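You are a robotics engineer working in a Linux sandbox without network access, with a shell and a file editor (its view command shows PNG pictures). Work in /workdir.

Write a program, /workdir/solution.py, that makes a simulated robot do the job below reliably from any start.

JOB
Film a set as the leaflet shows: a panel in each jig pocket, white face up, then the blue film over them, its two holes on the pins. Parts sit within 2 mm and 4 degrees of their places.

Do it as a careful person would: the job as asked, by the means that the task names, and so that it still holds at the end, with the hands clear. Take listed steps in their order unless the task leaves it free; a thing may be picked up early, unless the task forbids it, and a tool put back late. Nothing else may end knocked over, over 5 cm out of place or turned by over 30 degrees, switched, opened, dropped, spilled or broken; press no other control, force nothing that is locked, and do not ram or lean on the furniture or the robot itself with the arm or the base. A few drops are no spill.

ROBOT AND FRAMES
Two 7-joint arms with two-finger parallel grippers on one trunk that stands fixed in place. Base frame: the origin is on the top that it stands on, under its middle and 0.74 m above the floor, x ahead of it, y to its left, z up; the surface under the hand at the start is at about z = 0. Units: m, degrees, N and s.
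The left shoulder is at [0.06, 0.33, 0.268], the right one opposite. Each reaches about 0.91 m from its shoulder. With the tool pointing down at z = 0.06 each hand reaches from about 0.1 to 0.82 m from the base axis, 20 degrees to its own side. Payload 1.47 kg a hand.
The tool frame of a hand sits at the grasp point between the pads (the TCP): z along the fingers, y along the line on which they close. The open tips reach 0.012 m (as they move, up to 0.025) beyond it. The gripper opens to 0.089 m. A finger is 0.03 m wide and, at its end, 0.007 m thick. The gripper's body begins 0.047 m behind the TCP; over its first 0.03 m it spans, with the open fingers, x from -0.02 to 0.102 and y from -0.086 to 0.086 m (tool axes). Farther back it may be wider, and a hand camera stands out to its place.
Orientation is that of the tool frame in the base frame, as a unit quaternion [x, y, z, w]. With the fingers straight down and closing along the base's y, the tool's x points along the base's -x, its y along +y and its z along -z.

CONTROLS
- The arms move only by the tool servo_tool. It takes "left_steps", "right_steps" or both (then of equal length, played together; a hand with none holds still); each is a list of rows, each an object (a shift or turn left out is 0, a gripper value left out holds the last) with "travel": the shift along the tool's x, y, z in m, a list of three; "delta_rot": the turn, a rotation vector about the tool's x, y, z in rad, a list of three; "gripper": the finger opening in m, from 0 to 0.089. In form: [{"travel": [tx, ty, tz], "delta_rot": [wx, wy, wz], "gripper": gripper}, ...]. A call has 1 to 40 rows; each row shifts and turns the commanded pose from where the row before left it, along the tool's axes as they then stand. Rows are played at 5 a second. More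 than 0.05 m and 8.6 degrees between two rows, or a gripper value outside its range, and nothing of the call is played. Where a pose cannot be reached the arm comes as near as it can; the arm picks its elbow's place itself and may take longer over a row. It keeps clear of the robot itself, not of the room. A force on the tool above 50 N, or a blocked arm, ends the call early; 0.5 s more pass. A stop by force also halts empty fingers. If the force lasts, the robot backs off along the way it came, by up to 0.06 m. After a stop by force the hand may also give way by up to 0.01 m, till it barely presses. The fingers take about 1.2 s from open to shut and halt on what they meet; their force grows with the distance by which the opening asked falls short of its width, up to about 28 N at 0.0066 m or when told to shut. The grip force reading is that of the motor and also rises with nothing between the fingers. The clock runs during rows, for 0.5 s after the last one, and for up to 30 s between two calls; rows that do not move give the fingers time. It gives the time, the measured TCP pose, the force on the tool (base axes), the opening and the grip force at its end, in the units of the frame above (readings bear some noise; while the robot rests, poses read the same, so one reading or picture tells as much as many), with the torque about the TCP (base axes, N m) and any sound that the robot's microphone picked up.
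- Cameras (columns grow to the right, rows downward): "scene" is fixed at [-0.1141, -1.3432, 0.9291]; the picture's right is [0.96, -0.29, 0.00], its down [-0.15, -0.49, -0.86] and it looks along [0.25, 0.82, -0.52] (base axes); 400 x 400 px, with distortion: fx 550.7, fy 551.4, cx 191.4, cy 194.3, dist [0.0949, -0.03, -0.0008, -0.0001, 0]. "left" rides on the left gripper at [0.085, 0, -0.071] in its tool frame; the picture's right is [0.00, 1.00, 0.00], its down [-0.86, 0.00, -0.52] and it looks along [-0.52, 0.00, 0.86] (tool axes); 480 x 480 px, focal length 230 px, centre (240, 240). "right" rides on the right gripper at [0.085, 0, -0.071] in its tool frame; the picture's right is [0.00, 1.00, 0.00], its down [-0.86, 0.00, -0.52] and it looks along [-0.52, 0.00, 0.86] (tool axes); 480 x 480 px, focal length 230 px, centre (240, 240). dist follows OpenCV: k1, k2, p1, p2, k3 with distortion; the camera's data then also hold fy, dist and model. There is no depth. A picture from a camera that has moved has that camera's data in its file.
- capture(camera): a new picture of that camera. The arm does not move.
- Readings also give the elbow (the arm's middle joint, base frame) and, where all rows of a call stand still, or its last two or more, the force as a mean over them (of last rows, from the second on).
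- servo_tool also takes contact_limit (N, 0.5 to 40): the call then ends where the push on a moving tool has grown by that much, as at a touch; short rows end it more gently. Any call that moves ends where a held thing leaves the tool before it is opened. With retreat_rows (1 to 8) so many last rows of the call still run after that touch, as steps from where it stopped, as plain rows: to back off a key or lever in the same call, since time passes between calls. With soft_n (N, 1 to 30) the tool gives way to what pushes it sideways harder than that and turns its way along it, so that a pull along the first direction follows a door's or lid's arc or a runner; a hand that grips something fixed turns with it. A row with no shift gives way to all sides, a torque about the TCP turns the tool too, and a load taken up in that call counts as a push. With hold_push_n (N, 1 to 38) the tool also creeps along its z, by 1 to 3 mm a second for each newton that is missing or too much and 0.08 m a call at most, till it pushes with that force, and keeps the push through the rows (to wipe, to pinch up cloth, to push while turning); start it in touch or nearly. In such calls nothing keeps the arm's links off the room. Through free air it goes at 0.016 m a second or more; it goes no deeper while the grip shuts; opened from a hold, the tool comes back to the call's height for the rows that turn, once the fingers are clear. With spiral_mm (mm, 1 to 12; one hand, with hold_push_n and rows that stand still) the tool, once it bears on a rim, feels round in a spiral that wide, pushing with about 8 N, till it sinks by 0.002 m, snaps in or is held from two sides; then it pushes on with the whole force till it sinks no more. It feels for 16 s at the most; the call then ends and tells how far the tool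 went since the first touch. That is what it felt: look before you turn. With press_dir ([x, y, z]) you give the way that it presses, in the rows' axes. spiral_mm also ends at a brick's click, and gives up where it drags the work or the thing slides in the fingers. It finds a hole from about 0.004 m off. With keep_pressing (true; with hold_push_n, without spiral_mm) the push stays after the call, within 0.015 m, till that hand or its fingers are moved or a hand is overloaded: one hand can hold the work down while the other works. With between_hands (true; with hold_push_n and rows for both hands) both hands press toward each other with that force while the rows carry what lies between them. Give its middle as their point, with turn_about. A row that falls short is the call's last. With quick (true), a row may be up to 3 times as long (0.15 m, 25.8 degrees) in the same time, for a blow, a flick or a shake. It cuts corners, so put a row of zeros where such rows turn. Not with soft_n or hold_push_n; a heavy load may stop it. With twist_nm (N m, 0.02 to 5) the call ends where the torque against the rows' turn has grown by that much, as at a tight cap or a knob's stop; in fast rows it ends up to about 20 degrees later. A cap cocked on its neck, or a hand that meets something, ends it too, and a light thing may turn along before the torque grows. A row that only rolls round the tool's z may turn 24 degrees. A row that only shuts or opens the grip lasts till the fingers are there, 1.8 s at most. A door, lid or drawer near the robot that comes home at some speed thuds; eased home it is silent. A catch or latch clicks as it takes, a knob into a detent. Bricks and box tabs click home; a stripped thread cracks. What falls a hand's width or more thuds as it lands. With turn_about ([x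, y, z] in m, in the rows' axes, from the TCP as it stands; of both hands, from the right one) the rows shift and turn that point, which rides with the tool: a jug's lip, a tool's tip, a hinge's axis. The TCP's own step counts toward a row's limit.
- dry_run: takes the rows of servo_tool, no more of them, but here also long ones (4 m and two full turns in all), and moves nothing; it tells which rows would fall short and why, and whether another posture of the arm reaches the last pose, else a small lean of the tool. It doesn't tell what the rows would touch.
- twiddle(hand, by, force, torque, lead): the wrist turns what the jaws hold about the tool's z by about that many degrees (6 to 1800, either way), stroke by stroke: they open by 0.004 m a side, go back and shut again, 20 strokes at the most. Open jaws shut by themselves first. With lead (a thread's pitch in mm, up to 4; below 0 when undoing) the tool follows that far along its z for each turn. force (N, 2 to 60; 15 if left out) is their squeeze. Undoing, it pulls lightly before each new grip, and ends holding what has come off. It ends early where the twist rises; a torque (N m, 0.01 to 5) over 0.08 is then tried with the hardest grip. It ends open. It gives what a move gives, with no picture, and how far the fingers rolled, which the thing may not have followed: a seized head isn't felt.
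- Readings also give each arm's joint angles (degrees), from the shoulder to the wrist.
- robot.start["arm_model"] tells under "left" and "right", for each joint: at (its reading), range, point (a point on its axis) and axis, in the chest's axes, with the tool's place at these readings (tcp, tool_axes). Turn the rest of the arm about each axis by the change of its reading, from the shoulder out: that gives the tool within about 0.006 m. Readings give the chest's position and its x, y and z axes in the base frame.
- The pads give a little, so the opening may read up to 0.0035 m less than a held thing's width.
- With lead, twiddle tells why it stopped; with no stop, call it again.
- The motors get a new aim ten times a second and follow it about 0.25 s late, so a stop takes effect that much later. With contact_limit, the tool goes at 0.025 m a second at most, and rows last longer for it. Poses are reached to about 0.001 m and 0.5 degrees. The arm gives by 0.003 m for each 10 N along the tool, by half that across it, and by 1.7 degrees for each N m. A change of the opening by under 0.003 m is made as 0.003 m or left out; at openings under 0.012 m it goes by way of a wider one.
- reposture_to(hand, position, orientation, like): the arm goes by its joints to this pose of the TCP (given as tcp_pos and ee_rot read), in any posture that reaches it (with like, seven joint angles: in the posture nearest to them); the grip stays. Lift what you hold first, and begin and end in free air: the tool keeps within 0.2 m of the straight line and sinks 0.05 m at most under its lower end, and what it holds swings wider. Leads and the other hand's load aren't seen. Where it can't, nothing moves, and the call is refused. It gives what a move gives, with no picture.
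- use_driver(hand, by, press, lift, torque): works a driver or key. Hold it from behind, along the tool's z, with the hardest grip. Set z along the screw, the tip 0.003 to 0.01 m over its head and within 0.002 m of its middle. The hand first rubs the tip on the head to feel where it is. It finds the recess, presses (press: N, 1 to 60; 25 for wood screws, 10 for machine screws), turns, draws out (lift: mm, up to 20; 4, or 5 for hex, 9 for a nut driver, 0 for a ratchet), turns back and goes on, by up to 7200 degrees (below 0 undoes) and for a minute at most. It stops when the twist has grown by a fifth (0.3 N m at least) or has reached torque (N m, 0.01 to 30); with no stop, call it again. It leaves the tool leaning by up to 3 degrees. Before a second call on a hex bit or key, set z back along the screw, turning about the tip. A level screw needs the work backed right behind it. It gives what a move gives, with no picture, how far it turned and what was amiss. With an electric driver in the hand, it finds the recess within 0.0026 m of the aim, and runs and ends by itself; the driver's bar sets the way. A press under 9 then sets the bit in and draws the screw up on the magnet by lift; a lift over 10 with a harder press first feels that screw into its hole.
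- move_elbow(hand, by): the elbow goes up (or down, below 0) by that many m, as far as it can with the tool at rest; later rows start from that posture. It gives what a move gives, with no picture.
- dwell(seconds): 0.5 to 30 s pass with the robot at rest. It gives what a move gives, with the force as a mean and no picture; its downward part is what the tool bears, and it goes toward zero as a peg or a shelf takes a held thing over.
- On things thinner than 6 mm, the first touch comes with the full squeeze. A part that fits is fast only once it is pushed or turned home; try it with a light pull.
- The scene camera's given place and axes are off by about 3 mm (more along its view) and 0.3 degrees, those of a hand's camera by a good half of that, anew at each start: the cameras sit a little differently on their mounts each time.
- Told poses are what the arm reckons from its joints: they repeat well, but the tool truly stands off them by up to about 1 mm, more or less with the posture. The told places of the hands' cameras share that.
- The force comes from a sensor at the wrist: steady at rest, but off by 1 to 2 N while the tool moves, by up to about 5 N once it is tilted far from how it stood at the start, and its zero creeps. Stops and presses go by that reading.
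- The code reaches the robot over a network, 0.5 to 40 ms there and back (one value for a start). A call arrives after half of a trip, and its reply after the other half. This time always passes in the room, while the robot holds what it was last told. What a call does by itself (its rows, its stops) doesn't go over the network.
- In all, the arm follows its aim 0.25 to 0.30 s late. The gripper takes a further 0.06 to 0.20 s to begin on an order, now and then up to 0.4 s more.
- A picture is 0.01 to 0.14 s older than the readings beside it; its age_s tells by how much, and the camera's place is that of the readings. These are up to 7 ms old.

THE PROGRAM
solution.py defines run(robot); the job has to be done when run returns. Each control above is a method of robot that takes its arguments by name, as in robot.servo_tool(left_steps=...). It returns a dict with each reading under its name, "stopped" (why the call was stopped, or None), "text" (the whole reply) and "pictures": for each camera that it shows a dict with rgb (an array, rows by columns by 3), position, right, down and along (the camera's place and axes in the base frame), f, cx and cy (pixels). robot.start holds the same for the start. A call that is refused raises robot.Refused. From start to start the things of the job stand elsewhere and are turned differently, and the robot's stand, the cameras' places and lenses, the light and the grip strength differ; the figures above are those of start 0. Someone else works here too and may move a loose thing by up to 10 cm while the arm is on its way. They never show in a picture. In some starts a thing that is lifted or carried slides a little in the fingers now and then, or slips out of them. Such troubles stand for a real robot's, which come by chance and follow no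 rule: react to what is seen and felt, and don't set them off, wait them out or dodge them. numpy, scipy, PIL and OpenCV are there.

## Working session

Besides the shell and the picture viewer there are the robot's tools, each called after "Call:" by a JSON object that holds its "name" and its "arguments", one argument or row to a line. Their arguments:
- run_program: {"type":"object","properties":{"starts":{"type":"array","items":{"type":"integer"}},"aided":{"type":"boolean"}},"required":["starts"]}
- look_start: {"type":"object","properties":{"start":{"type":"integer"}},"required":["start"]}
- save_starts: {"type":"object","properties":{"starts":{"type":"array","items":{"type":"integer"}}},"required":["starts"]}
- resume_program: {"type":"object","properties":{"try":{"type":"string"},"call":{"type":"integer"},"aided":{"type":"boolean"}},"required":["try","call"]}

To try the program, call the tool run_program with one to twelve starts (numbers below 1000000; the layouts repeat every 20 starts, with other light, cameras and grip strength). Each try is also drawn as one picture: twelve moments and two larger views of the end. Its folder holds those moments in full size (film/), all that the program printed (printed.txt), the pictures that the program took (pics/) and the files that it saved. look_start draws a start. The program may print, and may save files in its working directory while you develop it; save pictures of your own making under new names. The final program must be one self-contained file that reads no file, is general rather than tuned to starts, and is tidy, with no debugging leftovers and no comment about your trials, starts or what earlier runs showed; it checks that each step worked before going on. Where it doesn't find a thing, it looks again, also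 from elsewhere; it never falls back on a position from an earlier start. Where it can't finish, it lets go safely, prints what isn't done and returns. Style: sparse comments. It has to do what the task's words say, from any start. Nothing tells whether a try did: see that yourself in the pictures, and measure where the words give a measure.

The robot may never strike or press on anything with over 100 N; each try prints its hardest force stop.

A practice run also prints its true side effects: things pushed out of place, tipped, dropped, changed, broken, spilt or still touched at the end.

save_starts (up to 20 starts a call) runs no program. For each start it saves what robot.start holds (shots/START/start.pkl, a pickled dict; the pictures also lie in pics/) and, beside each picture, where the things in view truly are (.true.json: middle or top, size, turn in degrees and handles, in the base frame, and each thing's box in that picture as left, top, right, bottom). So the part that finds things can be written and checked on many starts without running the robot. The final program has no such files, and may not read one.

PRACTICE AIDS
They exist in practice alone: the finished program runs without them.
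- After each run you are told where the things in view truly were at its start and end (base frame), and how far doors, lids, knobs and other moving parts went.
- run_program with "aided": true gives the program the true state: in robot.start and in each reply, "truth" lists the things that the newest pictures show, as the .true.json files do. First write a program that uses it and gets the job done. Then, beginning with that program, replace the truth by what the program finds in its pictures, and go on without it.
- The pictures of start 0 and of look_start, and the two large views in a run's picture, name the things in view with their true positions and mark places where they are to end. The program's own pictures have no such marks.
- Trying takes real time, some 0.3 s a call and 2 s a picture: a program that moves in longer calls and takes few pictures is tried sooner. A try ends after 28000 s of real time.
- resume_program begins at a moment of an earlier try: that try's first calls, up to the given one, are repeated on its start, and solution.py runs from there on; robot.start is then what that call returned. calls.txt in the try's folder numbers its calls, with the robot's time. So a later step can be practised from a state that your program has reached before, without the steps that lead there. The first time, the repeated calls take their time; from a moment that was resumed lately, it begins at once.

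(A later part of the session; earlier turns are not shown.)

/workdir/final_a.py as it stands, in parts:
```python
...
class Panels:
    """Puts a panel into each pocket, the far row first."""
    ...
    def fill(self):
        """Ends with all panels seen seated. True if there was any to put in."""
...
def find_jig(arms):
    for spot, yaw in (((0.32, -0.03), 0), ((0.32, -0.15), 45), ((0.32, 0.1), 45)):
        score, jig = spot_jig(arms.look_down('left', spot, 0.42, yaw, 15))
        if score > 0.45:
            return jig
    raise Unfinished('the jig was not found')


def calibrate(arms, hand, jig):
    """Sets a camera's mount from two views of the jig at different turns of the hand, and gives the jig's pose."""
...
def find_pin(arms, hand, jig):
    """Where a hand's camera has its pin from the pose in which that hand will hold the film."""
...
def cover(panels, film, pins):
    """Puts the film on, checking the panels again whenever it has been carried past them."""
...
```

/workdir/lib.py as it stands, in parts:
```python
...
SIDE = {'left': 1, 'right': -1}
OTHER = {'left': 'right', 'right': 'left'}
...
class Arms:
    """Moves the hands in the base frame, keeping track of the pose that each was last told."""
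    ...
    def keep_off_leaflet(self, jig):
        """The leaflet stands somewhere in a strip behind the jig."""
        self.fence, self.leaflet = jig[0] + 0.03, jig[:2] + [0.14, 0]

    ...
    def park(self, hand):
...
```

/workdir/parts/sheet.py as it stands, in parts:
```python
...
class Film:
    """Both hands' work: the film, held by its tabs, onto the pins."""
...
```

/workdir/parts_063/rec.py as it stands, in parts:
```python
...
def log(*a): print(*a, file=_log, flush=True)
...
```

```bash
cd /workdir && ls runs | tail -5 && grep -n -i -E "draw|end|keeps|peel" runs/068_start91/log.txt | head -50; cat runs/068_start91/printed.txt | tail -5; cat parts/sheet.py
```

```text
064_start95
065_start91
066_start91
067_start91
068_start91
1:  [view] v000_left_peel_off_panel t=415
4:  end left [354.7  118.94  17.    -0.1 ] [354.95 118.99  16.65  -0.1 ] False
6:  end left [354.81 118.68  16.41  -0.15] [355.28 118.75  15.46  -0.15] True
7:  draw 0.2 [-1.7 -2.8  3.7]
8:  draw 0.2 [-1.4 -4.1  4.4]
9:  draw 0.6 [-1.8 -7.2  3.7]
10:  draw 0.5 [-0.8 -8.6  2.6]
11:  draw 0.8 [-2.2 -9.9  2.7]
12:  draw 1.0 [ -1.3 -11.5   1.8]
13:  draw 5.8 [-0.3 -3.7  3.4]
  film edge 0.08599999999999998 held at [350.6 -72.9 108.6]
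False


SURVEY = (('right', (0.42, -0.42), -90), ('right', (0.1, -0.56), -180), ('right', (0.25, -0.2), -45),
          ('right', (0.55, -0.5), -60), ('left', (0.3, 0.1), 45), ('left', (0.3, 0.4), 90))
TAB_GRIP = 0.029  # the TCP over the film's face when it holds a tab
SPAN = 0.2105  # from TCP to TCP with the film taut
PIN_TIP = 0.0236
NUDGES = 0.0012 * np.array([[-1, 0, 0], [1, 0, 0], [0, 1, 0], [0, -1, 0]])  # for a ring that hangs on its pin's tip
FLAT = 0.013  # with its tabs' feet this low the film lies on the panels
LOW = 0.08  # at this height the drooping sides of the spread film clear the pins
HIGH = 0.2  # and at this height it clears them even if it hangs from one tab
CARRY = 0.19  # no higher over the table: the further it falls, the harder it sticks
SIDE_BY_SIDE = 0.27  # the tray lies so far to the jig's left, the board so far to its right


def at_height(pose, z):
    return np.array([pose[0], pose[1], z, pose[3]])


def both_tabs(film, span):
    return {hand: (place(film, [0, side * span / 2, TAB_GRIP]), down(film[3])) for hand, side in SIDE.items()}


class Film:
    """Both hands' work: the film, held by its tabs, onto the pins."""

    def __init__(self, arms, jig):
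        self.arms, self.jig = arms, jig
        self.pose = None
        self.tried, self.idle = [], None

    def locate(self):
        """Finds the film, looking first where it was last known."""
        arms, views = self.arms, []
        plan, again = list(SURVEY), 2
        if self.pose is not None:
            plan[:0] = self.viewpoints(self.pose)
        while plan:
            hand, spot, yaw = plan.pop(0)
            self.free_the_way(hand)
            views = views[-2:] + [arms.look_down(hand, spot, 0.42, yaw, 15)]
            score, rough = spot_film(views, spot, 0.32)
            self.pose = read_film(views, rough) if score > 0.55 else None
            log('film', round(score, 2), mm(rough), mm(self.pose))
            if self.pose is not None:
                return
            if score > 0.45 and again:
                plan[:0], again = self.viewpoints(rough), again - 1
        raise Unfinished('the film was not found lying flat')

    def viewpoints(self, film):
        hand = 'left' if film[1] > 0 else 'right'
        return [(hand, film[:2], polar(hand, film)[1] + SIDE[hand] * yaw) for yaw in (60, 120)]

    def free_the_way(self, hand):
        self.arms.rise(hand, CLEAR)
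        self.arms.park(OTHER[hand])

    def strain_of_both(self, film):
        return excess((abs(wrap(film[3] - self.jig[3])) - 25) / 5) + sum(
            self.arms.strain(hand, end_of(film, side)[:3], down(film[3]), -150) for hand, side in SIDE.items())

    def covers_jig(self, film, margin=0.0):
        points = place(film, box_corners(np.linspace(-FILM[0], FILM[0], 9), np.linspace(-FILM[1], FILM[1], 9), [0]))
        return (np.abs(points[:, :2] - self.jig[:2]) < np.add((0.095, 0.12), margin)).all(axis=1).any()

    def resting_place(self, hand, side, flip, sides, for_both):
        """The best pose beside the jig for laying the film down with that hold on it, and its cost."""
        options = []
        for beside, dx, dy, yaw in itertools.product(sides, (-0.09, -0.06, -0.03, 0, 0.02), (-0.035, -0.02, 0),
                                                     (-24, -12, 0, 12, 24)):
            goal = self.jig + [dx, beside * (SIDE_BY_SIDE + dy), 0.01, yaw]
            if self.covers_jig(goal, 0.008):
                continue
            start, end = end_of(goal, -0.4 * side)[:3], end_of(goal, side)[:3]
            near = wrist(hand, end, goal[3] + flip)
            laying = sum(self.arms.strain(hand, point, down(goal[3] + flip), near) for point in (start + UP * 0.2, end))
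            uneven = abs(dx) * 10 + abs(dy) * 10 + abs(yaw) / 30 + 4.5 * (beside > 0)
            options.append((laying + uneven + for_both * self.strain_of_both(goal), goal))
        return min(options, key=lambda option: option[0])

    def plan_move(self, sides, for_both):
        """The easiest tab, way of holding it and resting place."""
        options = []
        for side, flip in itertools.product((1, -1), (0, 180)):
            tab = end_of(self.pose, side)[:3]
            cost, goal = self.resting_place('right', side, flip, sides, for_both)
            cost += 10 * sum(np.linalg.norm((tab - other)[:2]) < 0.02 for other in self.tried)
            options.append((cost + self.arms.strain('right', tab, down(self.pose[3] + flip)), side, flip, goal))
        log('  plans', [(round(float(o[0]), 1), o[1], o[2], mm(o[3]).round().tolist()) for o in sorted(options, key=lambda option: option[0])[:1]])
        return min(options, key=lambda option: option[0])[1:]

    def reach_tab(self, hand, side, flip=0, near=None):
        """Brings the open fingers round a tab without pressing the film, which would stick. Gives its foot, or None."""
        arms, foot, views = self.arms, end_of(self.pose, side), []
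        rot = down(foot[3] + flip)
        arms.grip({hand: 0.04})
        arms.swing(hand, within_reach(hand, np.append(foot[:2], max(arms.aim[hand][0][2], 0.15)), rot), rot, near=near)
        above = foot[:3] + UP * 0.14
        lean = min((15, 0), key=lambda pitch: arms.strain(hand, above, down(foot[3] + flip, pitch)) - pitch / 10)
        for height, pitch in ((0.14, lean), (0.07, lean - 15), (0.11, lean + 5), (0.08, lean - 22)):
            rot = down(foot[3] + flip, pitch)
            arms.go(hand, within_reach(hand, place(foot, [0, -side * 0.004, height]), rot), rot)
            views.append(arms.look(hand))
            foot, sure = fit_flap(views, foot, side)
            rim = fit_end(views, foot, side)
            foot[3] = foot[3] if rim is None else rim[3]
            log('  end', hand, mm(rim), mm(foot), sure)
            if sure:
                break
        else:
            return None
        rot = down(foot[3] + flip)
        arms.go(hand, foot[:3] + UP * 0.06, rot)
        if not arms.reached(hand, foot[:3] + UP * 0.06):
            return None
        if not arms.go(hand, foot[:3] + UP * TAB_GRIP, rot, 0.003, contact_limit=3.0):
            foot[2] = arms.pose(hand)[0][2] - tip_reach(0.04)
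            both('  touched', mm(foot))
        arms.settle({hand: (foot[:3] + UP * TAB_GRIP, rot)}, 0.001, 2)
        return foot

    def holds(self, hand):
        return self.arms.opening(hand) > 0.0003

    def let_go(self, *hands):
        arms = self.arms
        arms.grip({hand: 0.022 for hand in hands})
        arms.line({hand: (arms.aim[hand][0] + UP * 0.045, arms.aim[hand][1]) for hand in hands}, 0.015)

    def follow(self, ways, height, floor):
        """Raises or lowers the held tabs to a height. Each drifts along its way and yields to the film's pull."""
        arms = self.arms
        for _ in range(80):
            shifts = {}
            for hand, way in ways.items():
                force, z = arms.force(hand) - self.idle[hand], arms.pose(hand)[0][2] - TAB_GRIP
                if np.linalg.norm(force) > 35 or not self.holds(hand):
                    return False
                most = 0.004 if z - floor < 0.015 or np.linalg.norm(force) > 4 else 0.01
                step = np.clip(height - z, -min(most, 0.006) * (force[2] < 2.5), most)
                shifts[hand] = step * (UP + way * np.clip((z - floor) / 0.03, 0, 1)) + force * [0.0003, 0.0003, 0]
            if np.linalg.norm(force) > 4: log('    peel', [(round(1000 * arms.pose(h)[0][2]), (arms.force(h) - self.idle[h]).round().tolist()) for h in ways])
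            if all(np.abs(shift).max() < 0.0012 for shift in shifts.values()):
                return True
            if not arms.pull(shifts):
                return False
        return False

    def pinch(self, *hands):
        self.idle = {hand: self.arms.force(hand) for hand in SIDE}
        self.arms.grip({hand: 0.0 for hand in hands})
        return all(self.holds(hand) for hand in hands)

    def move(self, side, flip, goal):
        """Takes the film by one tab with the right hand and lays it beside the jig."""
        self.free_the_way('right')
        self.tried.append(end_of(self.pose, side)[:3])
        if self.reach_tab('right', side, flip) is not None and self.pinch('right'):
            if self.hang('right', turn(self.pose[3]).apply([0, -side * 0.11, 0])):
                self.roll_down('right', side, flip, goal)
        self.let_go('right')

    def hang(self, hand, inward):
        """Peels the film off from its held end and draws it back behind the fence."""
        arms = self.arms
        position, rot = arms.aim[hand]
        top = position + inward
        radius = polar(hand, top)[0]
        top[:2] += (top[:2] - SHOULDER[hand]) * (np.clip(radius, 0.23, 0.64) / radius - 1)
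        floor = position[2] - TAB_GRIP
        if floor < CARRY and not self.follow({hand: (top - position) / CARRY}, CARRY, floor):
            return False
        position = arms.aim[hand][0]
        return arms.go(hand, np.array([min(position[0], arms.fence), *position[1:]]), rot, 0.02)

    def roll_down(self, hand, side, flip, goal):
        """Lays the hanging film from its free end on, drawing it straight."""
        arms, yaw = self.arms, goal[3] + flip
        start, end = end_of(goal, -0.35 * side)[:3], end_of(goal, side)[:3]
        if self.holds(hand):
            arms.swing(hand, np.append(start[:2], arms.aim[hand][0][2]), down(yaw), 0.02, wrist(hand, end, yaw))
        if self.holds(hand):
            arms.go(hand, np.append(start[:2], CARRY + TAB_GRIP), down(yaw), 0.015)
            self.idle[hand] = arms.force(hand)
            arms.go(hand, end_of(goal, 0.68 * side)[:3] + UP * (TAB_GRIP + 0.07), down(yaw), 0.012)
        laid = self.follow({hand: turn(goal[3]).apply([0, -side * 0.5, 0])}, end[2] + 0.004, end[2] - 0.005)
        self.pose = goal if laid else np.append(arms.pose(hand)[0][:2], goal[2:])
        log('  laid', arms.opening(hand), arms.force(hand), mm(arms.pose(hand)[0] - end))

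    def lift(self):
        """Peels the film off with a tab in each hand and brings it, a little slack, over the jig."""
        arms, ends = self.arms, {}
        for hand in SIDE:
            arms.park(hand)
        for hand, side in SIDE.items():
            ends[hand] = self.reach_tab(hand, side, near=-150)
            if ends[hand] is None:
                return self.let_go(*ends)
        if not self.pinch(*SIDE):
            return self.let_go(*SIDE)
        start = (ends['left'] + ends['right']) / 2
        inward = {hand: turn(start[3]).apply([0, -side * 0.2, 0]) for hand, side in SIDE.items()}
        freed = self.follow(inward, LOW, start[2])
        if not self.keeps_hold():
            return False
        if not freed:
            return self.let_go(*SIDE)
        route = [(at_height(start, LOW), 0.005)]
        if not self.nearly_on():
            tops = [at_height(start + share * (self.jig - start), HIGH) for share in (0, 0.15, 0.3, 0.45)]
            top = min(tops, key=lambda top: self.strain_of_both(top) + 20 * np.linalg.norm((top - start)[:2]))
            route += [(top, 0.02), (at_height(self.jig, HIGH), 0.02)]
        for pose, step in route + [(at_height(self.jig, LOW), 0.02)]:
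            arms.line(both_tabs(pose, SPAN - 0.005), step)
            log('  lift', mm(pose).round(), [(arms.opening(hand), arms.force(hand)) for hand in SIDE])
            if not self.keeps_hold():
                return False
        return True

    def keeps_hold(self):
        """True if both tabs are still held; else lays the film aside with the hand that has it."""
        arms, held = self.arms, [hand for hand in SIDE if self.holds(hand)]
        if len(held) == 2:
            return True
        self.let_go(*[hand for hand in SIDE if hand not in held])
        for hand in held:
            side, tab = SIDE[hand], arms.pose(hand)[0]
            if tab[2] < CARRY and np.linalg.norm(tab[:2] - end_of(self.jig, side)[:2]) < 0.03:
                self.peel_off_panel(hand)
            arms.park(OTHER[hand])
            if self.hang(hand, np.array([0, -side * 0.11, 0])):
                self.roll_down(hand, side, 0, self.resting_place(hand, side, 0, (1, -1), True)[1])
            self.let_go(hand)
        return False

    def peel_off_panel(self, hand):
        """A dropped end sticks to the panel under it: the free hand holds that down while the other lifts the film."""
        arms, free, side = self.arms, OTHER[hand], -SIDE[hand]
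        yaw = self.jig[3] - side * 90

        def tip_at(y, z):
            return place(self.jig, [0, side * y, POCKETS[0, 2] + z + tip_reach(0)])

        arms.grip({free: 0.0})
        arms.go(free, tip_at(0.17, 0.08), arms.aim[free][1])
        arms.swing(free, tip_at(0.14, 0.05), down(yaw))
        view = arms.look(free)
        ys = np.arange(0.11, -0.01, -0.001)
        lines = box_corners((-0.036, -0.028, 0.03, 0.038), side * ys, [POCKETS[0, 2]])
        lines = place(self.jig, lines).reshape(4, -1, 3)
        edge = ys[(view.sample(view.blue, lines).mean(axis=0) > 0.4).argmax()]
        both('  film edge', edge, 'held at', mm(arms.pose(hand)[0]))
        if edge > 0.08:
            arms.go(free, tip_at(0.17, 0.1), down(yaw))
            return self.draw_loose(free, edge)
        y = max(edge + 0.0165, 0.075)
        arms.go(free, tip_at(y + 0.015, 0.04), down(yaw))
        arms.go(free, tip_at(y + 0.015, 0.004), down(yaw), 0.01)
        arms.go(free, tip_at(y, 0.003), down(yaw), 0.005)
        arms.go(free, tip_at(y, -0.007), down(yaw), 0.003)
        log('  press', mm(arms.pose(free)[0] - tip_at(y, 0)), arms.force(free))
        arms.go(hand, place(self.jig, [0, -side * 0.06, HIGH + TAB_GRIP]), arms.aim[hand][1], 0.005, contact_limit=25)
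        log('  peeled', mm(arms.pose(hand)[0]), arms.force(hand), arms.force(free))
        arms.go(free, tip_at(y, 0.01), down(yaw), 0.005)
        arms.go(free, tip_at(0.17, 0.08), down(yaw))

    def draw_loose(self, hand, edge):
        """A dropped end that hides its panel is taken again and drawn level, so that the pocket holds the panel."""
        arms, side = self.arms, SIDE[hand]
        self.pose = np.append(place(self.jig, [0, side * (edge - FILM[1]), POCKETS[0, 2]]), self.jig[3])
        if self.reach_tab(hand, side, near=-150) is not None and self.pinch(hand):
            start, rot = arms.pose(hand)
            arms.shift(hand, -UP * 0.002)
            for _ in range(20):
                arms.pull({hand: turn(self.jig[3]).apply([0, side * 0.001, 0])})
                drawn = np.linalg.norm((arms.pose(hand)[0] - start)[:2])
                log('  draw', round(drawn * 1000, 1), arms.force(hand))
                if drawn > 0.003 or np.linalg.norm(arms.force(hand) - self.idle[hand]) > 20:
                    break
            arms.go(hand, start + UP * 0.012, rot, 0.004)
            arms.line(both_tabs(at_height(self.jig, HIGH), SPAN - 0.005), 0.01)
        self.let_go(hand)

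    def see_ring(self, hand, droop):
        """The ring beside a held tab, or None. Its size gives its height only roughly, so the pin's tip bounds that."""
        view = self.arms.look(hand)
        for sag in (droop, 0.0, 0.02):
            from_tab = HOLE * [1, SIDE[hand], 1] - [0, SIDE[hand] * FILM[1], TAB_GRIP + sag]
            ring = fit_ring(view, view.tcp + turn(heading(view.rot)).apply(from_tab))
            if ring is not None:
                highest = max(view.tcp[2] - TAB_GRIP - 0.012, PIN_TIP)
                return np.append(view.on_plane(view.project(ring), min(ring[2], highest))[:2], ring[2])
        return None

    def lay(self, pins):
        """Lowers the film step by step, steering each ring onto its pin, and lets go. True if it then lies on both."""
        arms = self.arms
        goals = both_tabs(at_height(self.jig, 0.06), SPAN)
        idle = {hand: arms.force(hand) for hand in SIDE}
        droop, threaded, landed = dict.fromkeys(SIDE, 0.015), dict.fromkeys(SIDE, False), {}
        aims, nudges = dict(pins), {hand: itertools.cycle(NUDGES) for hand in SIDE}
        for _ in range(36):
            arms.settle(goals, 0.0004, 3)
            if not self.keeps_hold():
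                return False
            heights = {hand: goals[hand][0][2] - TAB_GRIP for hand in SIDE}
            for hand, height in heights.items():
                force, shift, sink = arms.force(hand) - idle[hand], np.zeros(3), 0.002
                borne = force[2] > 2.2
                landed[hand] = borne or height < FLAT + 0.0005
                ring = self.see_ring(hand, droop[hand])
                if ring is not None:
                    threaded[hand] = ring[2] < PIN_TIP - 0.0015 and np.linalg.norm((ring - pins[hand])[:2]) < 0.0028
                hanging = not threaded[hand] and (borne or (ring is not None and height < PIN_TIP - 0.005))
                if hanging:
                    aim = pins[hand] + next(nudges[hand])
                    shift, aims[hand] = aim - aims[hand], aim
                if ring is not None:
                    most = 0.0025 if ring[2] < PIN_TIP + 0.005 else 0.015
                    off = np.clip(ring - aims[hand], -most, most) * [1, 1, 0]
                    shift, droop[hand] = -off * (0.5 if threaded[hand] else 1), height - ring[2]
                    gap = min(ring[2], height - 0.01) - PIN_TIP
                    sink = max(gap - 0.006, 0.003 if np.linalg.norm(off) < 0.0018 else 0.001)
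                if hanging:
                    sink = min(height - PIN_TIP - 0.005, 0)
                elif landed[hand] or (height < PIN_TIP and threaded[hand] and not threaded[OTHER[hand]]):
                    sink = 0
                allowed = np.array([2 if threaded[hand] else 4, 2, 2])
                shift += 0.0003 * (force - np.clip(force, -allowed, allowed))
                height = max(height - sink, heights[OTHER[hand]] - 0.014, FLAT)
                goals[hand] = np.append((arms.pose(hand)[0] + shift)[:2], height + TAB_GRIP), goals[hand][1]
                log('  lay', _, hand, round(heights[hand] * 1000, 1), None if ring is None else (mm(ring - pins[hand] * [1, 1, 0]).round(1), 0), force.round(1), 'T' * bool(threaded[hand]), 'L' * bool(landed[hand]), 'H' * bool(hanging))
            if all(threaded.values()) and all(landed.values()):
                break
        self.let_go(*SIDE)
        self.pose = at_height(self.jig, POCKETS[0, 2])
        return self.on_pins(all(threaded.values()))

    def on_pins(self, threaded):
        """True if the film covers the jig with both rings down; a ring that isn't made out counts as last seen."""
        self.arms.park('right')
        self.arms.rise('left', 0.1)
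        offs = {1: [], -1: []}
        for offset, yaw in (((-0.01, 0), 0), ((-0.04, 0), 20), ((-0.03, 0.02), 45), ((-0.03, -0.03), 30)):
            view = self.arms.look_down('left', self.jig[:2] + offset, 0.17, yaw, 10)
            if mosaic([view], Grid(self.pose, FILM, 0.004), lambda view: view.blue)[0].mean() < 0.35:
                return False
            for side, seen in offs.items():
                pin = place(self.jig, HOLE * [1, side, 1] + [0, 0, 0.0155])
                ring = fit_ring(view, pin)
                if ring is not None:
                    seen.append(np.linalg.norm(view.on_plane(view.project(ring), pin[2]) - pin))
            log('  check', {side: np.array(seen) * 1000 for side, seen in offs.items()})
            if all(seen and min(seen) < 0.0022 for seen in offs.values()):
                return True
        return all(min(seen) < 0.0022 if seen else threaded for seen in offs.values())

    def nearly_on(self):
        return np.linalg.norm((self.pose - self.jig)[:2]) < 0.015 and abs(wrap(self.pose[3] - self.jig[3])) < 8

    def make_ready(self, panels_in):
        """Gets the film off the jig and, if there is room, to where both hands can take it. True if it was moved."""
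        for moves in range(5):
            self.locate()
            if panels_in and self.nearly_on():
                return moves > 0
            on_jig = self.covers_jig(self.pose)
            log('  strain', self.strain_of_both(self.pose), on_jig)
            if self.strain_of_both(self.pose) < (8 if self.tried else 6) and not on_jig:
                return moves > 0
            plan = self.plan_move((1, -1), True)
            if not panels_in and plan[2][1] > self.jig[1]:
                if not on_jig:
                    return moves > 0
                plan = self.plan_move((-1,), False)
            self.move(*plan)
        raise Unfinished('the film could not be laid out beside the jig')
```

View /workdir/runs/068_start91/film.png

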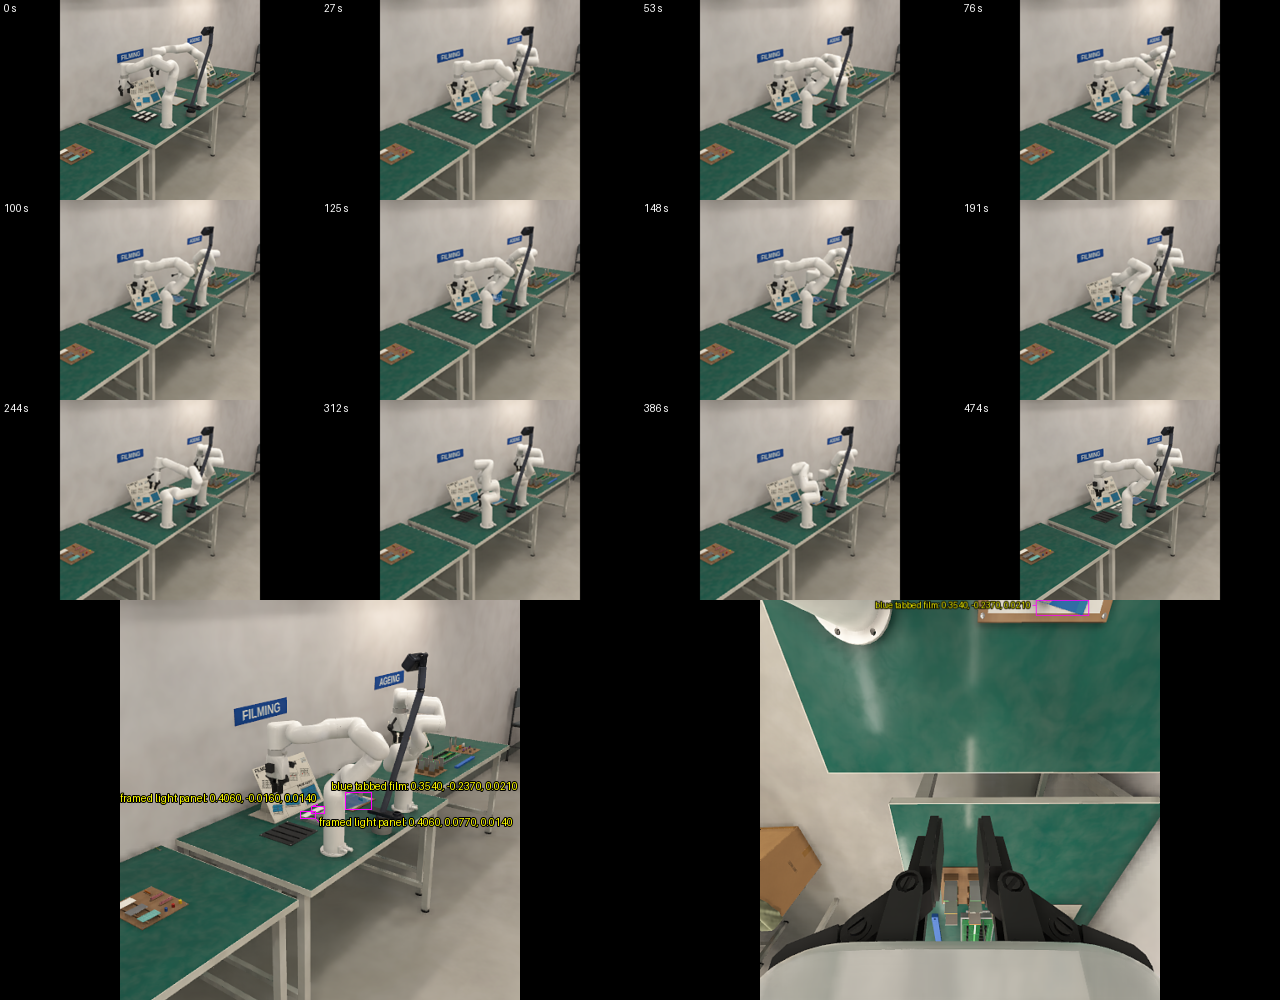

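```bash
cd /workdir && bash build.sh && cat build.sh && cat parts/setup.py && tail -20 runs/068_start91/log.txt
```

```text
cat parts/{view,jig,film,motion,rec,panels,sheet,setup}.py $1 > solution.py; cat parts/{view,jig,film,motion}.py > lib.py; python -c "import solution"


def find_jig(arms):
    for spot, yaw in (((0.32, -0.03), 0), ((0.32, -0.15), 45), ((0.32, 0.1), 45)):
        score, jig = spot_jig(arms.look_down('left', spot, 0.42, yaw, 15))
        log('jig', score, mm(jig))
        if score > 0.45:
            return jig
    raise Unfinished('the jig was not found')


def calibrate(arms, hand, jig):
    """Sets a camera's mount from two views of the jig at different turns of the hand, and gives the jig's pose."""
    axes, fits, reaches = [], [], (0.007, 0.004, 0.002)
    for yaw in (90, 0, 50, 110, -15):
        view = arms.look_down(hand, jig[:2] + [0.02, 0], 0.18, SIDE[hand] * yaw, 15)
        fit = fit_jig(view, jig, reaches)
        if fit is None:
            fit = fit_jig(view, spot_jig(view)[1], reaches)
        log('cal', mm(fit))
        if fit is not None and np.linalg.norm(fit[:2] - jig[:2]) < 0.025:
            axes.append(view.axes)
            fits.append(fit)
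        if len(fits) > 1 and np.ptp(axes, axis=0).max() > 0.5:
            break
    else:
        raise Unfinished('the jig is not clearly seen')
    terms = np.concatenate([np.hstack([np.eye(3)[:, :2], -a.T]) for a in axes])
    solution = np.linalg.lstsq(terms, np.concatenate([fit[:3] for fit in fits]), rcond=None)[0]
    arms.mount[hand] += solution[2:]
    log('mount', mm(solution[2:]), mm(solution[:2]))
    return np.array([*solution[:2], 0, np.mean([fit[3] for fit in fits])])


def find_pin(arms, hand, jig):
    """Where a hand's camera has its pin from the pose in which that hand will hold the film."""
    position, rot = both_tabs(jig + [0, 0, 0.04, 0], SPAN)[hand]
    arms.swing(hand, position + UP * 0.04, rot, near=-150)
    arms.settle({hand: (position, rot)}, 0.001, 2)
    seen = fit_jig(arms.look(hand), jig)
    log('pin', mm(seen))
    return place(jig if seen is None else seen, HOLE * [1, SIDE[hand], 1])


def prepare(arms):
    """Finds the jig, clears it of the film and measures it with both cameras. Gives the film and the pins' places."""
    for hand in SIDE:
        arms.rise(hand, CLEAR + 0.02)
    for hand in SIDE:
        arms.park(hand)
    jig = find_jig(arms)
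    arms.keep_off_leaflet(jig)
    film = Film(arms, jig)
    film.make_ready(panels_in=False)
    pins = {}
    for hand in ('right', 'left'):
        arms.park(OTHER[hand])
        film.jig = calibrate(arms, hand, film.jig)
        pins[hand] = find_pin(arms, hand, film.jig)
    log(pickle.dump((arms.mount, film.jig, pins), open('state.pkl', 'wb')))
    return film, pins


def cover(panels, film, pins):
    """Puts the film on, checking the panels again whenever it has been carried past them."""
    for attempt in range(5):
        moved = film.make_ready(panels_in=True)
        if (moved or attempt) and not film.nearly_on() and panels.fill():
            film.make_ready(panels_in=True)
        if film.lift() and film.lay(pins):
            return
    raise Unfinished('it could not be brought onto them')


def run(robot):
    arms = Arms(robot)
    missing = 'the panels are not all seated and the film is not on the pins'
    try:
        film, pins = prepare(arms)
        panels = Panels(arms, film.jig)
        panels.fill()
        missing = 'the film is not on the pins'
        cover(panels, film, pins)
        print('Done: six panels are seated and the film lies on both pins.')
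    except (Unfinished, robot.Refused, ValueError, cv2.error) as reason:
        print(f'Not done: {missing} ({reason}).')
        arms.put_down()
    for hand in SIDE:
        arms.park(hand)
  [view] v000_left_peel_off_panel t=415
  film edge 0.08599999999999998 held at [350.6 -72.9 108.6]
  [view] v001_left_reach_tab t=427
  end left [354.7  118.94  17.    -0.1 ] [354.95 118.99  16.65  -0.1 ] False
  [view] v002_left_reach_tab t=428
  end left [354.81 118.68  16.41  -0.15] [355.28 118.75  15.46  -0.15] True
  draw 0.2 [-1.7 -2.8  3.7]
  draw 0.2 [-1.4 -4.1  4.4]
  draw 0.6 [-1.8 -7.2  3.7]
  draw 0.5 [-0.8 -8.6  2.6]
  draw 0.8 [-2.2 -9.9  2.7]
  draw 1.0 [ -1.3 -11.5   1.8]
  draw 5.8 [-0.3 -3.7  3.4]
  laid 0.0008 [-0.8  0.6  3.2] [ 1.14  4.48 40.8 ]
```

Call:
{"name": "run_program", "arguments": {
  "starts": [91]
}}

```text
start 91: the program ran to its end; ended at 508 s after 406 calls; force stops 0; side effects: none; picture: runs/069_start91/film.png
truly, at the start (base frame, m): framed light panel middle [0.418, 0.351, 0.014], turned -90.0 degrees; framed light panel middle [0.415, 0.253, 0.014], turned -94.0 degrees; framed light panel middle [0.349, 0.353, 0.014], turned -92.0 degrees; framed light panel middle [0.35, 0.246, 0.014], turned -91.0 degrees; framed light panel middle [0.277, 0.343, 0.014], turned -84.0 degrees; framed light panel middle [0.282, 0.247, 0.014], turned -90.0 degrees; blue tabbed film middle [0.56, -0.441, 0.013], turned -44.0 degrees; filming leaflet middle [0.573, 0.041, 0.133], turned -91.0 degrees
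truly, at the end (base frame, m): blue tabbed film middle [0.35, 0.03, 0.028], turned -90.0 degrees
  [short] left [350.01 133.03 229.  ] 147.7 7.0 stopped in row 7 (right hand): the held thing left the tool; the commanded pose is now the [-3.2, -2.4, 50.9, 118.5, 2.1, 63.2, -140.2]
  [short] right [350.35 -72.47 229.  ] 144.2 7.0 stopped in row 7 (right hand): the held thing left the tool; the commanded pose is now the [10.8, -33.5, 9.5, 146.5, 5.8, 66.8, -156.7]
Done: six panels are seated and the film lies on both pins.
```

```bash
cd /workdir && grep -v "\[view\]" runs/069_start91/log.txt | grep -v "  lay " | tail -60 | cut -c1-200; python t19.py 069_start91 2>&1 | tail -3; cat t19.py
```

```text
  touch [-0.26 -0.26  0.72]
  placed (array([-0.31, -0.15,  0.3 ]), array([ 0.19, -0.03,  0.2 ])) True
seated [np.True_, np.True_, np.True_, np.True_, np.True_, np.True_] []
film 0.85 [ 355.53 -224.62    5.    -14.  ] [ 356.43 -225.79    7.28  -12.27]
  strain 0 False
  end left [ 380.27 -121.44    9.15  -12.42] [ 380.08 -121.4     7.57  -12.42] False
  end left [ 380.09 -121.64    8.13  -12.36] [ 380.45 -121.74    6.18  -12.36] True
  end right [ 334.36 -329.5     6.53  -12.16] [ 334.24 -329.96    7.42  -12.16] False
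  end right [ 334.24 -329.5     6.19  -12.04] [ 334.69 -330.06    5.93  -12.04] True
    peel [(36, [1.0, -3.0, -4.0]), (37, [4.0, 0.0, -6.0])]
    peel [(39, [2.0, -5.0, -7.0]), (41, [-1.0, 2.0, -7.0])]
    peel [(42, [-0.0, -2.0, -7.0]), (44, [-1.0, 1.0, -7.0])]
    peel [(48, [-3.0, 0.0, -7.0]), (49, [0.0, 4.0, -8.0])]
    peel [(53, [-1.0, -3.0, -8.0]), (52, [-0.0, 3.0, -8.0])]
    peel [(56, [-1.0, -3.0, -9.0]), (56, [2.0, 4.0, -10.0])]
    peel [(60, [0.0, -5.0, -10.0]), (59, [1.0, 4.0, -10.0])]
    peel [(63, [0.0, -6.0, -12.0]), (62, [3.0, 6.0, -13.0])]
    peel [(66, [-0.0, -5.0, -13.0]), (66, [2.0, 5.0, -13.0])]
    peel [(69, [-0.0, -6.0, -14.0]), (69, [2.0, 4.0, -14.0])]
    peel [(72, [-0.0, -6.0, -16.0]), (73, [2.0, 6.0, -16.0])]
    peel [(75, [-1.0, -6.0, -17.0]), (76, [4.0, 7.0, -18.0])]
    peel [(78, [-1.0, -6.0, -18.0]), (80, [3.0, 6.0, -19.0])]
  lift [ 358. -226.   80.  -12.] [(0.0008, array([ 0.1,  0. , -0.2])), (0.0008, array([-0.2, -0.3, -0.6]))]
  lift [ 358. -226.  200.  -12.] [(0.0008, array([ 0.2,  0.2, -0.2])), (0.0008, array([ 0.2, -0.2, -0.8]))]
  [short] left [350.01 133.03 229.  ] 147.7 7.0 stopped in row 7 (right hand): the held thing left the tool; the commanded pose is now the [-3.2, -2.4, 50.9, 118.5, 2.1, 63.2, -140.2]
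  [short] right [350.35 -72.47 229.  ] 144.2 7.0 stopped in row 7 (right hand): the held thing left the tool; the commanded pose is now the [10.8, -33.5, 9.5, 146.5, 5.8, 66.8, -156.7]
  lift [350.  30. 200.   0.] [(0.0008, array([ 0.2,  0.2, -0.4])), (0.0, array([-0.1, -0.1, -0.2]))]
    peel [(67, [0.0, -4.0, -1.0])]
    peel [(64, [0.0, -5.0, -1.0])]
    peel [(59, [0.0, -5.0, -1.0])]
    peel [(50, [-0.0, -4.0, -0.0])]
    peel [(46, [-1.0, -4.0, 0.0])]
    peel [(44, [-1.0, -0.0, 5.0])]
  laid 0.0008 [-1.  -0.4  4.7] [ -0.   -16.88  34.5 ]
film 0.87 [ 320.18 -220.72    5.     -2.  ] [ 318.54 -220.27    7.58   -0.14]
  strain 0.36514407296214935 False
seated [np.True_, np.True_, np.True_, np.True_, np.True_, np.True_] []
  end left [ 319.67 -114.36    7.87   -0.08] [ 319.71 -114.76    7.88   -0.08] False
  end left [ 319.9  -114.41    7.31   -0.07] [ 319.71 -114.75    7.88   -0.07] True
  end right [ 318.22 -326.61    5.94    0.17] [ 318.27 -326.76    7.58    0.17] False
  end right [ 318.37 -326.56    6.32    0.25] [ 318.27 -326.74    7.58    0.25] True
    peel [(38, [1.0, -5.0, -6.0]), (38, [5.0, 2.0, -8.0])]
    peel [(40, [2.0, -6.0, -10.0]), (40, [2.0, -2.0, -11.0])]
    peel [(41, [2.0, -5.0, -14.0]), (42, [4.0, 5.0, -17.0])]
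    peel [(43, [2.0, -6.0, -17.0]), (45, [2.0, 4.0, -17.0])]
    peel [(46, [1.0, -4.0, -18.0]), (52, [-4.0, -2.0, -6.0])]
    peel [(56, [-3.0, 3.0, -6.0]), (57, [0.0, 5.0, -9.0])]
    peel [(61, [-2.0, -0.0, -8.0]), (60, [0.0, 4.0, -9.0])]
    peel [(64, [0.0, -4.0, -11.0]), (64, [2.0, 6.0, -12.0])]
    peel [(68, [0.0, -5.0, -12.0]), (67, [1.0, 6.0, -12.0])]
    peel [(71, [-1.0, -5.0, -13.0]), (70, [0.0, 6.0, -13.0])]
    peel [(75, [1.0, -7.0, -15.0]), (74, [0.0, 5.0, -13.0])]
    peel [(78, [0.0, -6.0, -16.0]), (78, [2.0, 6.0, -16.0])]
    peel [(81, [0.0, -8.0, -18.0]), (80, [2.0, 7.0, -17.0])]
    peel [(84, [1.0, -7.0, -19.0]), (83, [1.0, 6.0, -18.0])]
  lift [ 319. -221.   80.    0.] [(0.0008, array([-0.3,  0. ,  0. ])), (0.0008, array([-0.1, -0.2, -0.2]))]
  lift [ 319. -221.  200.    0.] [(0.0011, array([-1.3,  0.1, -0.5])), (0.0011, array([ 0.9, -0.7, -0.2]))]
  lift [350.  30. 200.   0.] [(0.0008, array([-1.1,  0. , -0.1])), (0.0011, array([ 0.9, -0.7,  0. ]))]
  lift [350.  30.  80.   0.] [(0.0011, array([-1.2,  0.2, -0.3])), (0.0011, array([ 0.8, -0.4, -0.2]))]
  check {1: array([0.57]), -1: array([0.16])}
import pickle, re, sys
from dev import *
ims = []
for d in [glob.glob(f'runs/{r}')[0] for r in sys.argv[1:]]:
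    _, jig, pins = pickle.load(open(d + '/state.pkl', 'rb'))
    f = sorted(glob.glob(d + '/v*on_pins.pkl'))[-1]
    v = V(d[5:], int(re.search(r'/v(\d+)', f)[1]))
    g = Grid((*jig[:2], 0.0152, jig[3]), (0.095, 0.12), 0.0005)
    im = np.dstack([v.sample(v.rgb[:, :, k].copy(), g.points) for k in (2, 1, 0)])
    for p in POCKETS:
        for sx in (-1, 1):
            for sy in (-1, 1):
                c = g.middle + (p[:2] + [sx * FACE[0], sy * FACE[1]]) / g.cell
                cv2.circle(im, (int(round(c[1])), int(round(c[0]))), 1, (0, 0, 255), -1)
    im = np.ascontiguousarray(im[::-1, ::-1]); cv2.putText(im, d[5:], (5, 15), 0, .5, (0, 255, 255)); ims.append(im)
while len(ims) % 3: ims.append(0 * ims[0])
cv2.imwrite('v/a.png', np.vstack([np.hstack(ims[i:i + 3]) for i in range(0, len(ims), 3)]))
```

```bash
cd /workdir && cat job_k3.py; tail -3 runs/068_start91/calls.txt | cut -c1-200; wc -l runs/068_start91/calls.txt
```

```text
def run(robot):
    arms = Arms(robot)
    jig = np.array([0.35, 0.03, 0, 0])
    arms.keep_off_leaflet(jig)
    film = Film(arms, jig)
    film.idle = {hand: arms.force(hand) for hand in SIDE}
    print(film.keeps_hold())
    for hand in SIDE:
        arms.park(hand)
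343 470.6 s servo_tool
344 473.4 s servo_tool
345 474.4 s move_elbow
345 runs/068_start91/calls.txt
```

```bash
cd /workdir && cat > job_k4.py <<'EOF'


def run(robot):
    arms = Arms(robot)
    jig = find_jig(arms)
    arms.keep_off_leaflet(jig)
    film = Film(arms, jig)
    pins = {}
    for hand in ('right', 'left'):
        arms.park(OTHER[hand])
        film.jig = calibrate(arms, hand, film.jig)
        pins[hand] = find_pin(arms, hand, film.jig)
    log(pickle.dump((arms.mount, film.jig, pins), open('state.pkl', 'wb')))
    panels = Panels(arms, film.jig)
    print('fill', panels.fill())
    cover(panels, film, pins)
    print('done')
    for hand in SIDE:
        arms.park(hand)
EOF
bash build.sh job_k4.py
```

```text
(no output)
```

Call:
{"name": "resume_program", "arguments": {
  "try": "068_start91",
  "call": 345
}}

```text
start 91: the program crashed; ended at 627 s after 122 calls; force stops 0; side effects: none; picture: runs/070_start91/film.png
truly, at the start (base frame, m): framed light panel middle [0.418, 0.351, 0.014], turned -90.0 degrees; framed light panel middle [0.415, 0.253, 0.014], turned -94.0 degrees; framed light panel middle [0.349, 0.353, 0.014], turned -92.0 degrees; framed light panel middle [0.35, 0.246, 0.014], turned -91.0 degrees; framed light panel middle [0.277, 0.343, 0.014], turned -84.0 degrees; framed light panel middle [0.282, 0.247, 0.014], turned -90.0 degrees; blue tabbed film middle [0.56, -0.441, 0.013], turned -44.0 degrees; filming leaflet middle [0.573, 0.041, 0.133], turned -91.0 degrees
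truly, at the end (base frame, m): framed light panel middle [0.35, -0.016, 0.014], turned -90.0 degrees; framed light panel middle [0.406, 0.077, 0.014], turned -90.0 degrees; framed light panel middle [0.349, 0.077, 0.014], turned -90.0 degrees; framed light panel middle [0.406, -0.016, 0.014], turned -90.0 degrees; framed light panel middle [0.294, 0.077, 0.014], turned -90.0 degrees; blue tabbed film middle [0.354, -0.238, 0.021], turned -102.0 degrees; filming leaflet middle [0.573, 0.041, 0.133], turned -91.0 degrees
Traceback (most recent call last):
  File "solution.py", line 1377, in run
    print('fill', panels.fill())
                  ~~~~~~~~~~~^^
  File "solution.py", line 752, in fill
    raise Unfinished(f'{self.seated.count(False)} of the pockets could not be filled')
<run_path>.Unfinished: 1 of the pockets could not be filled
```

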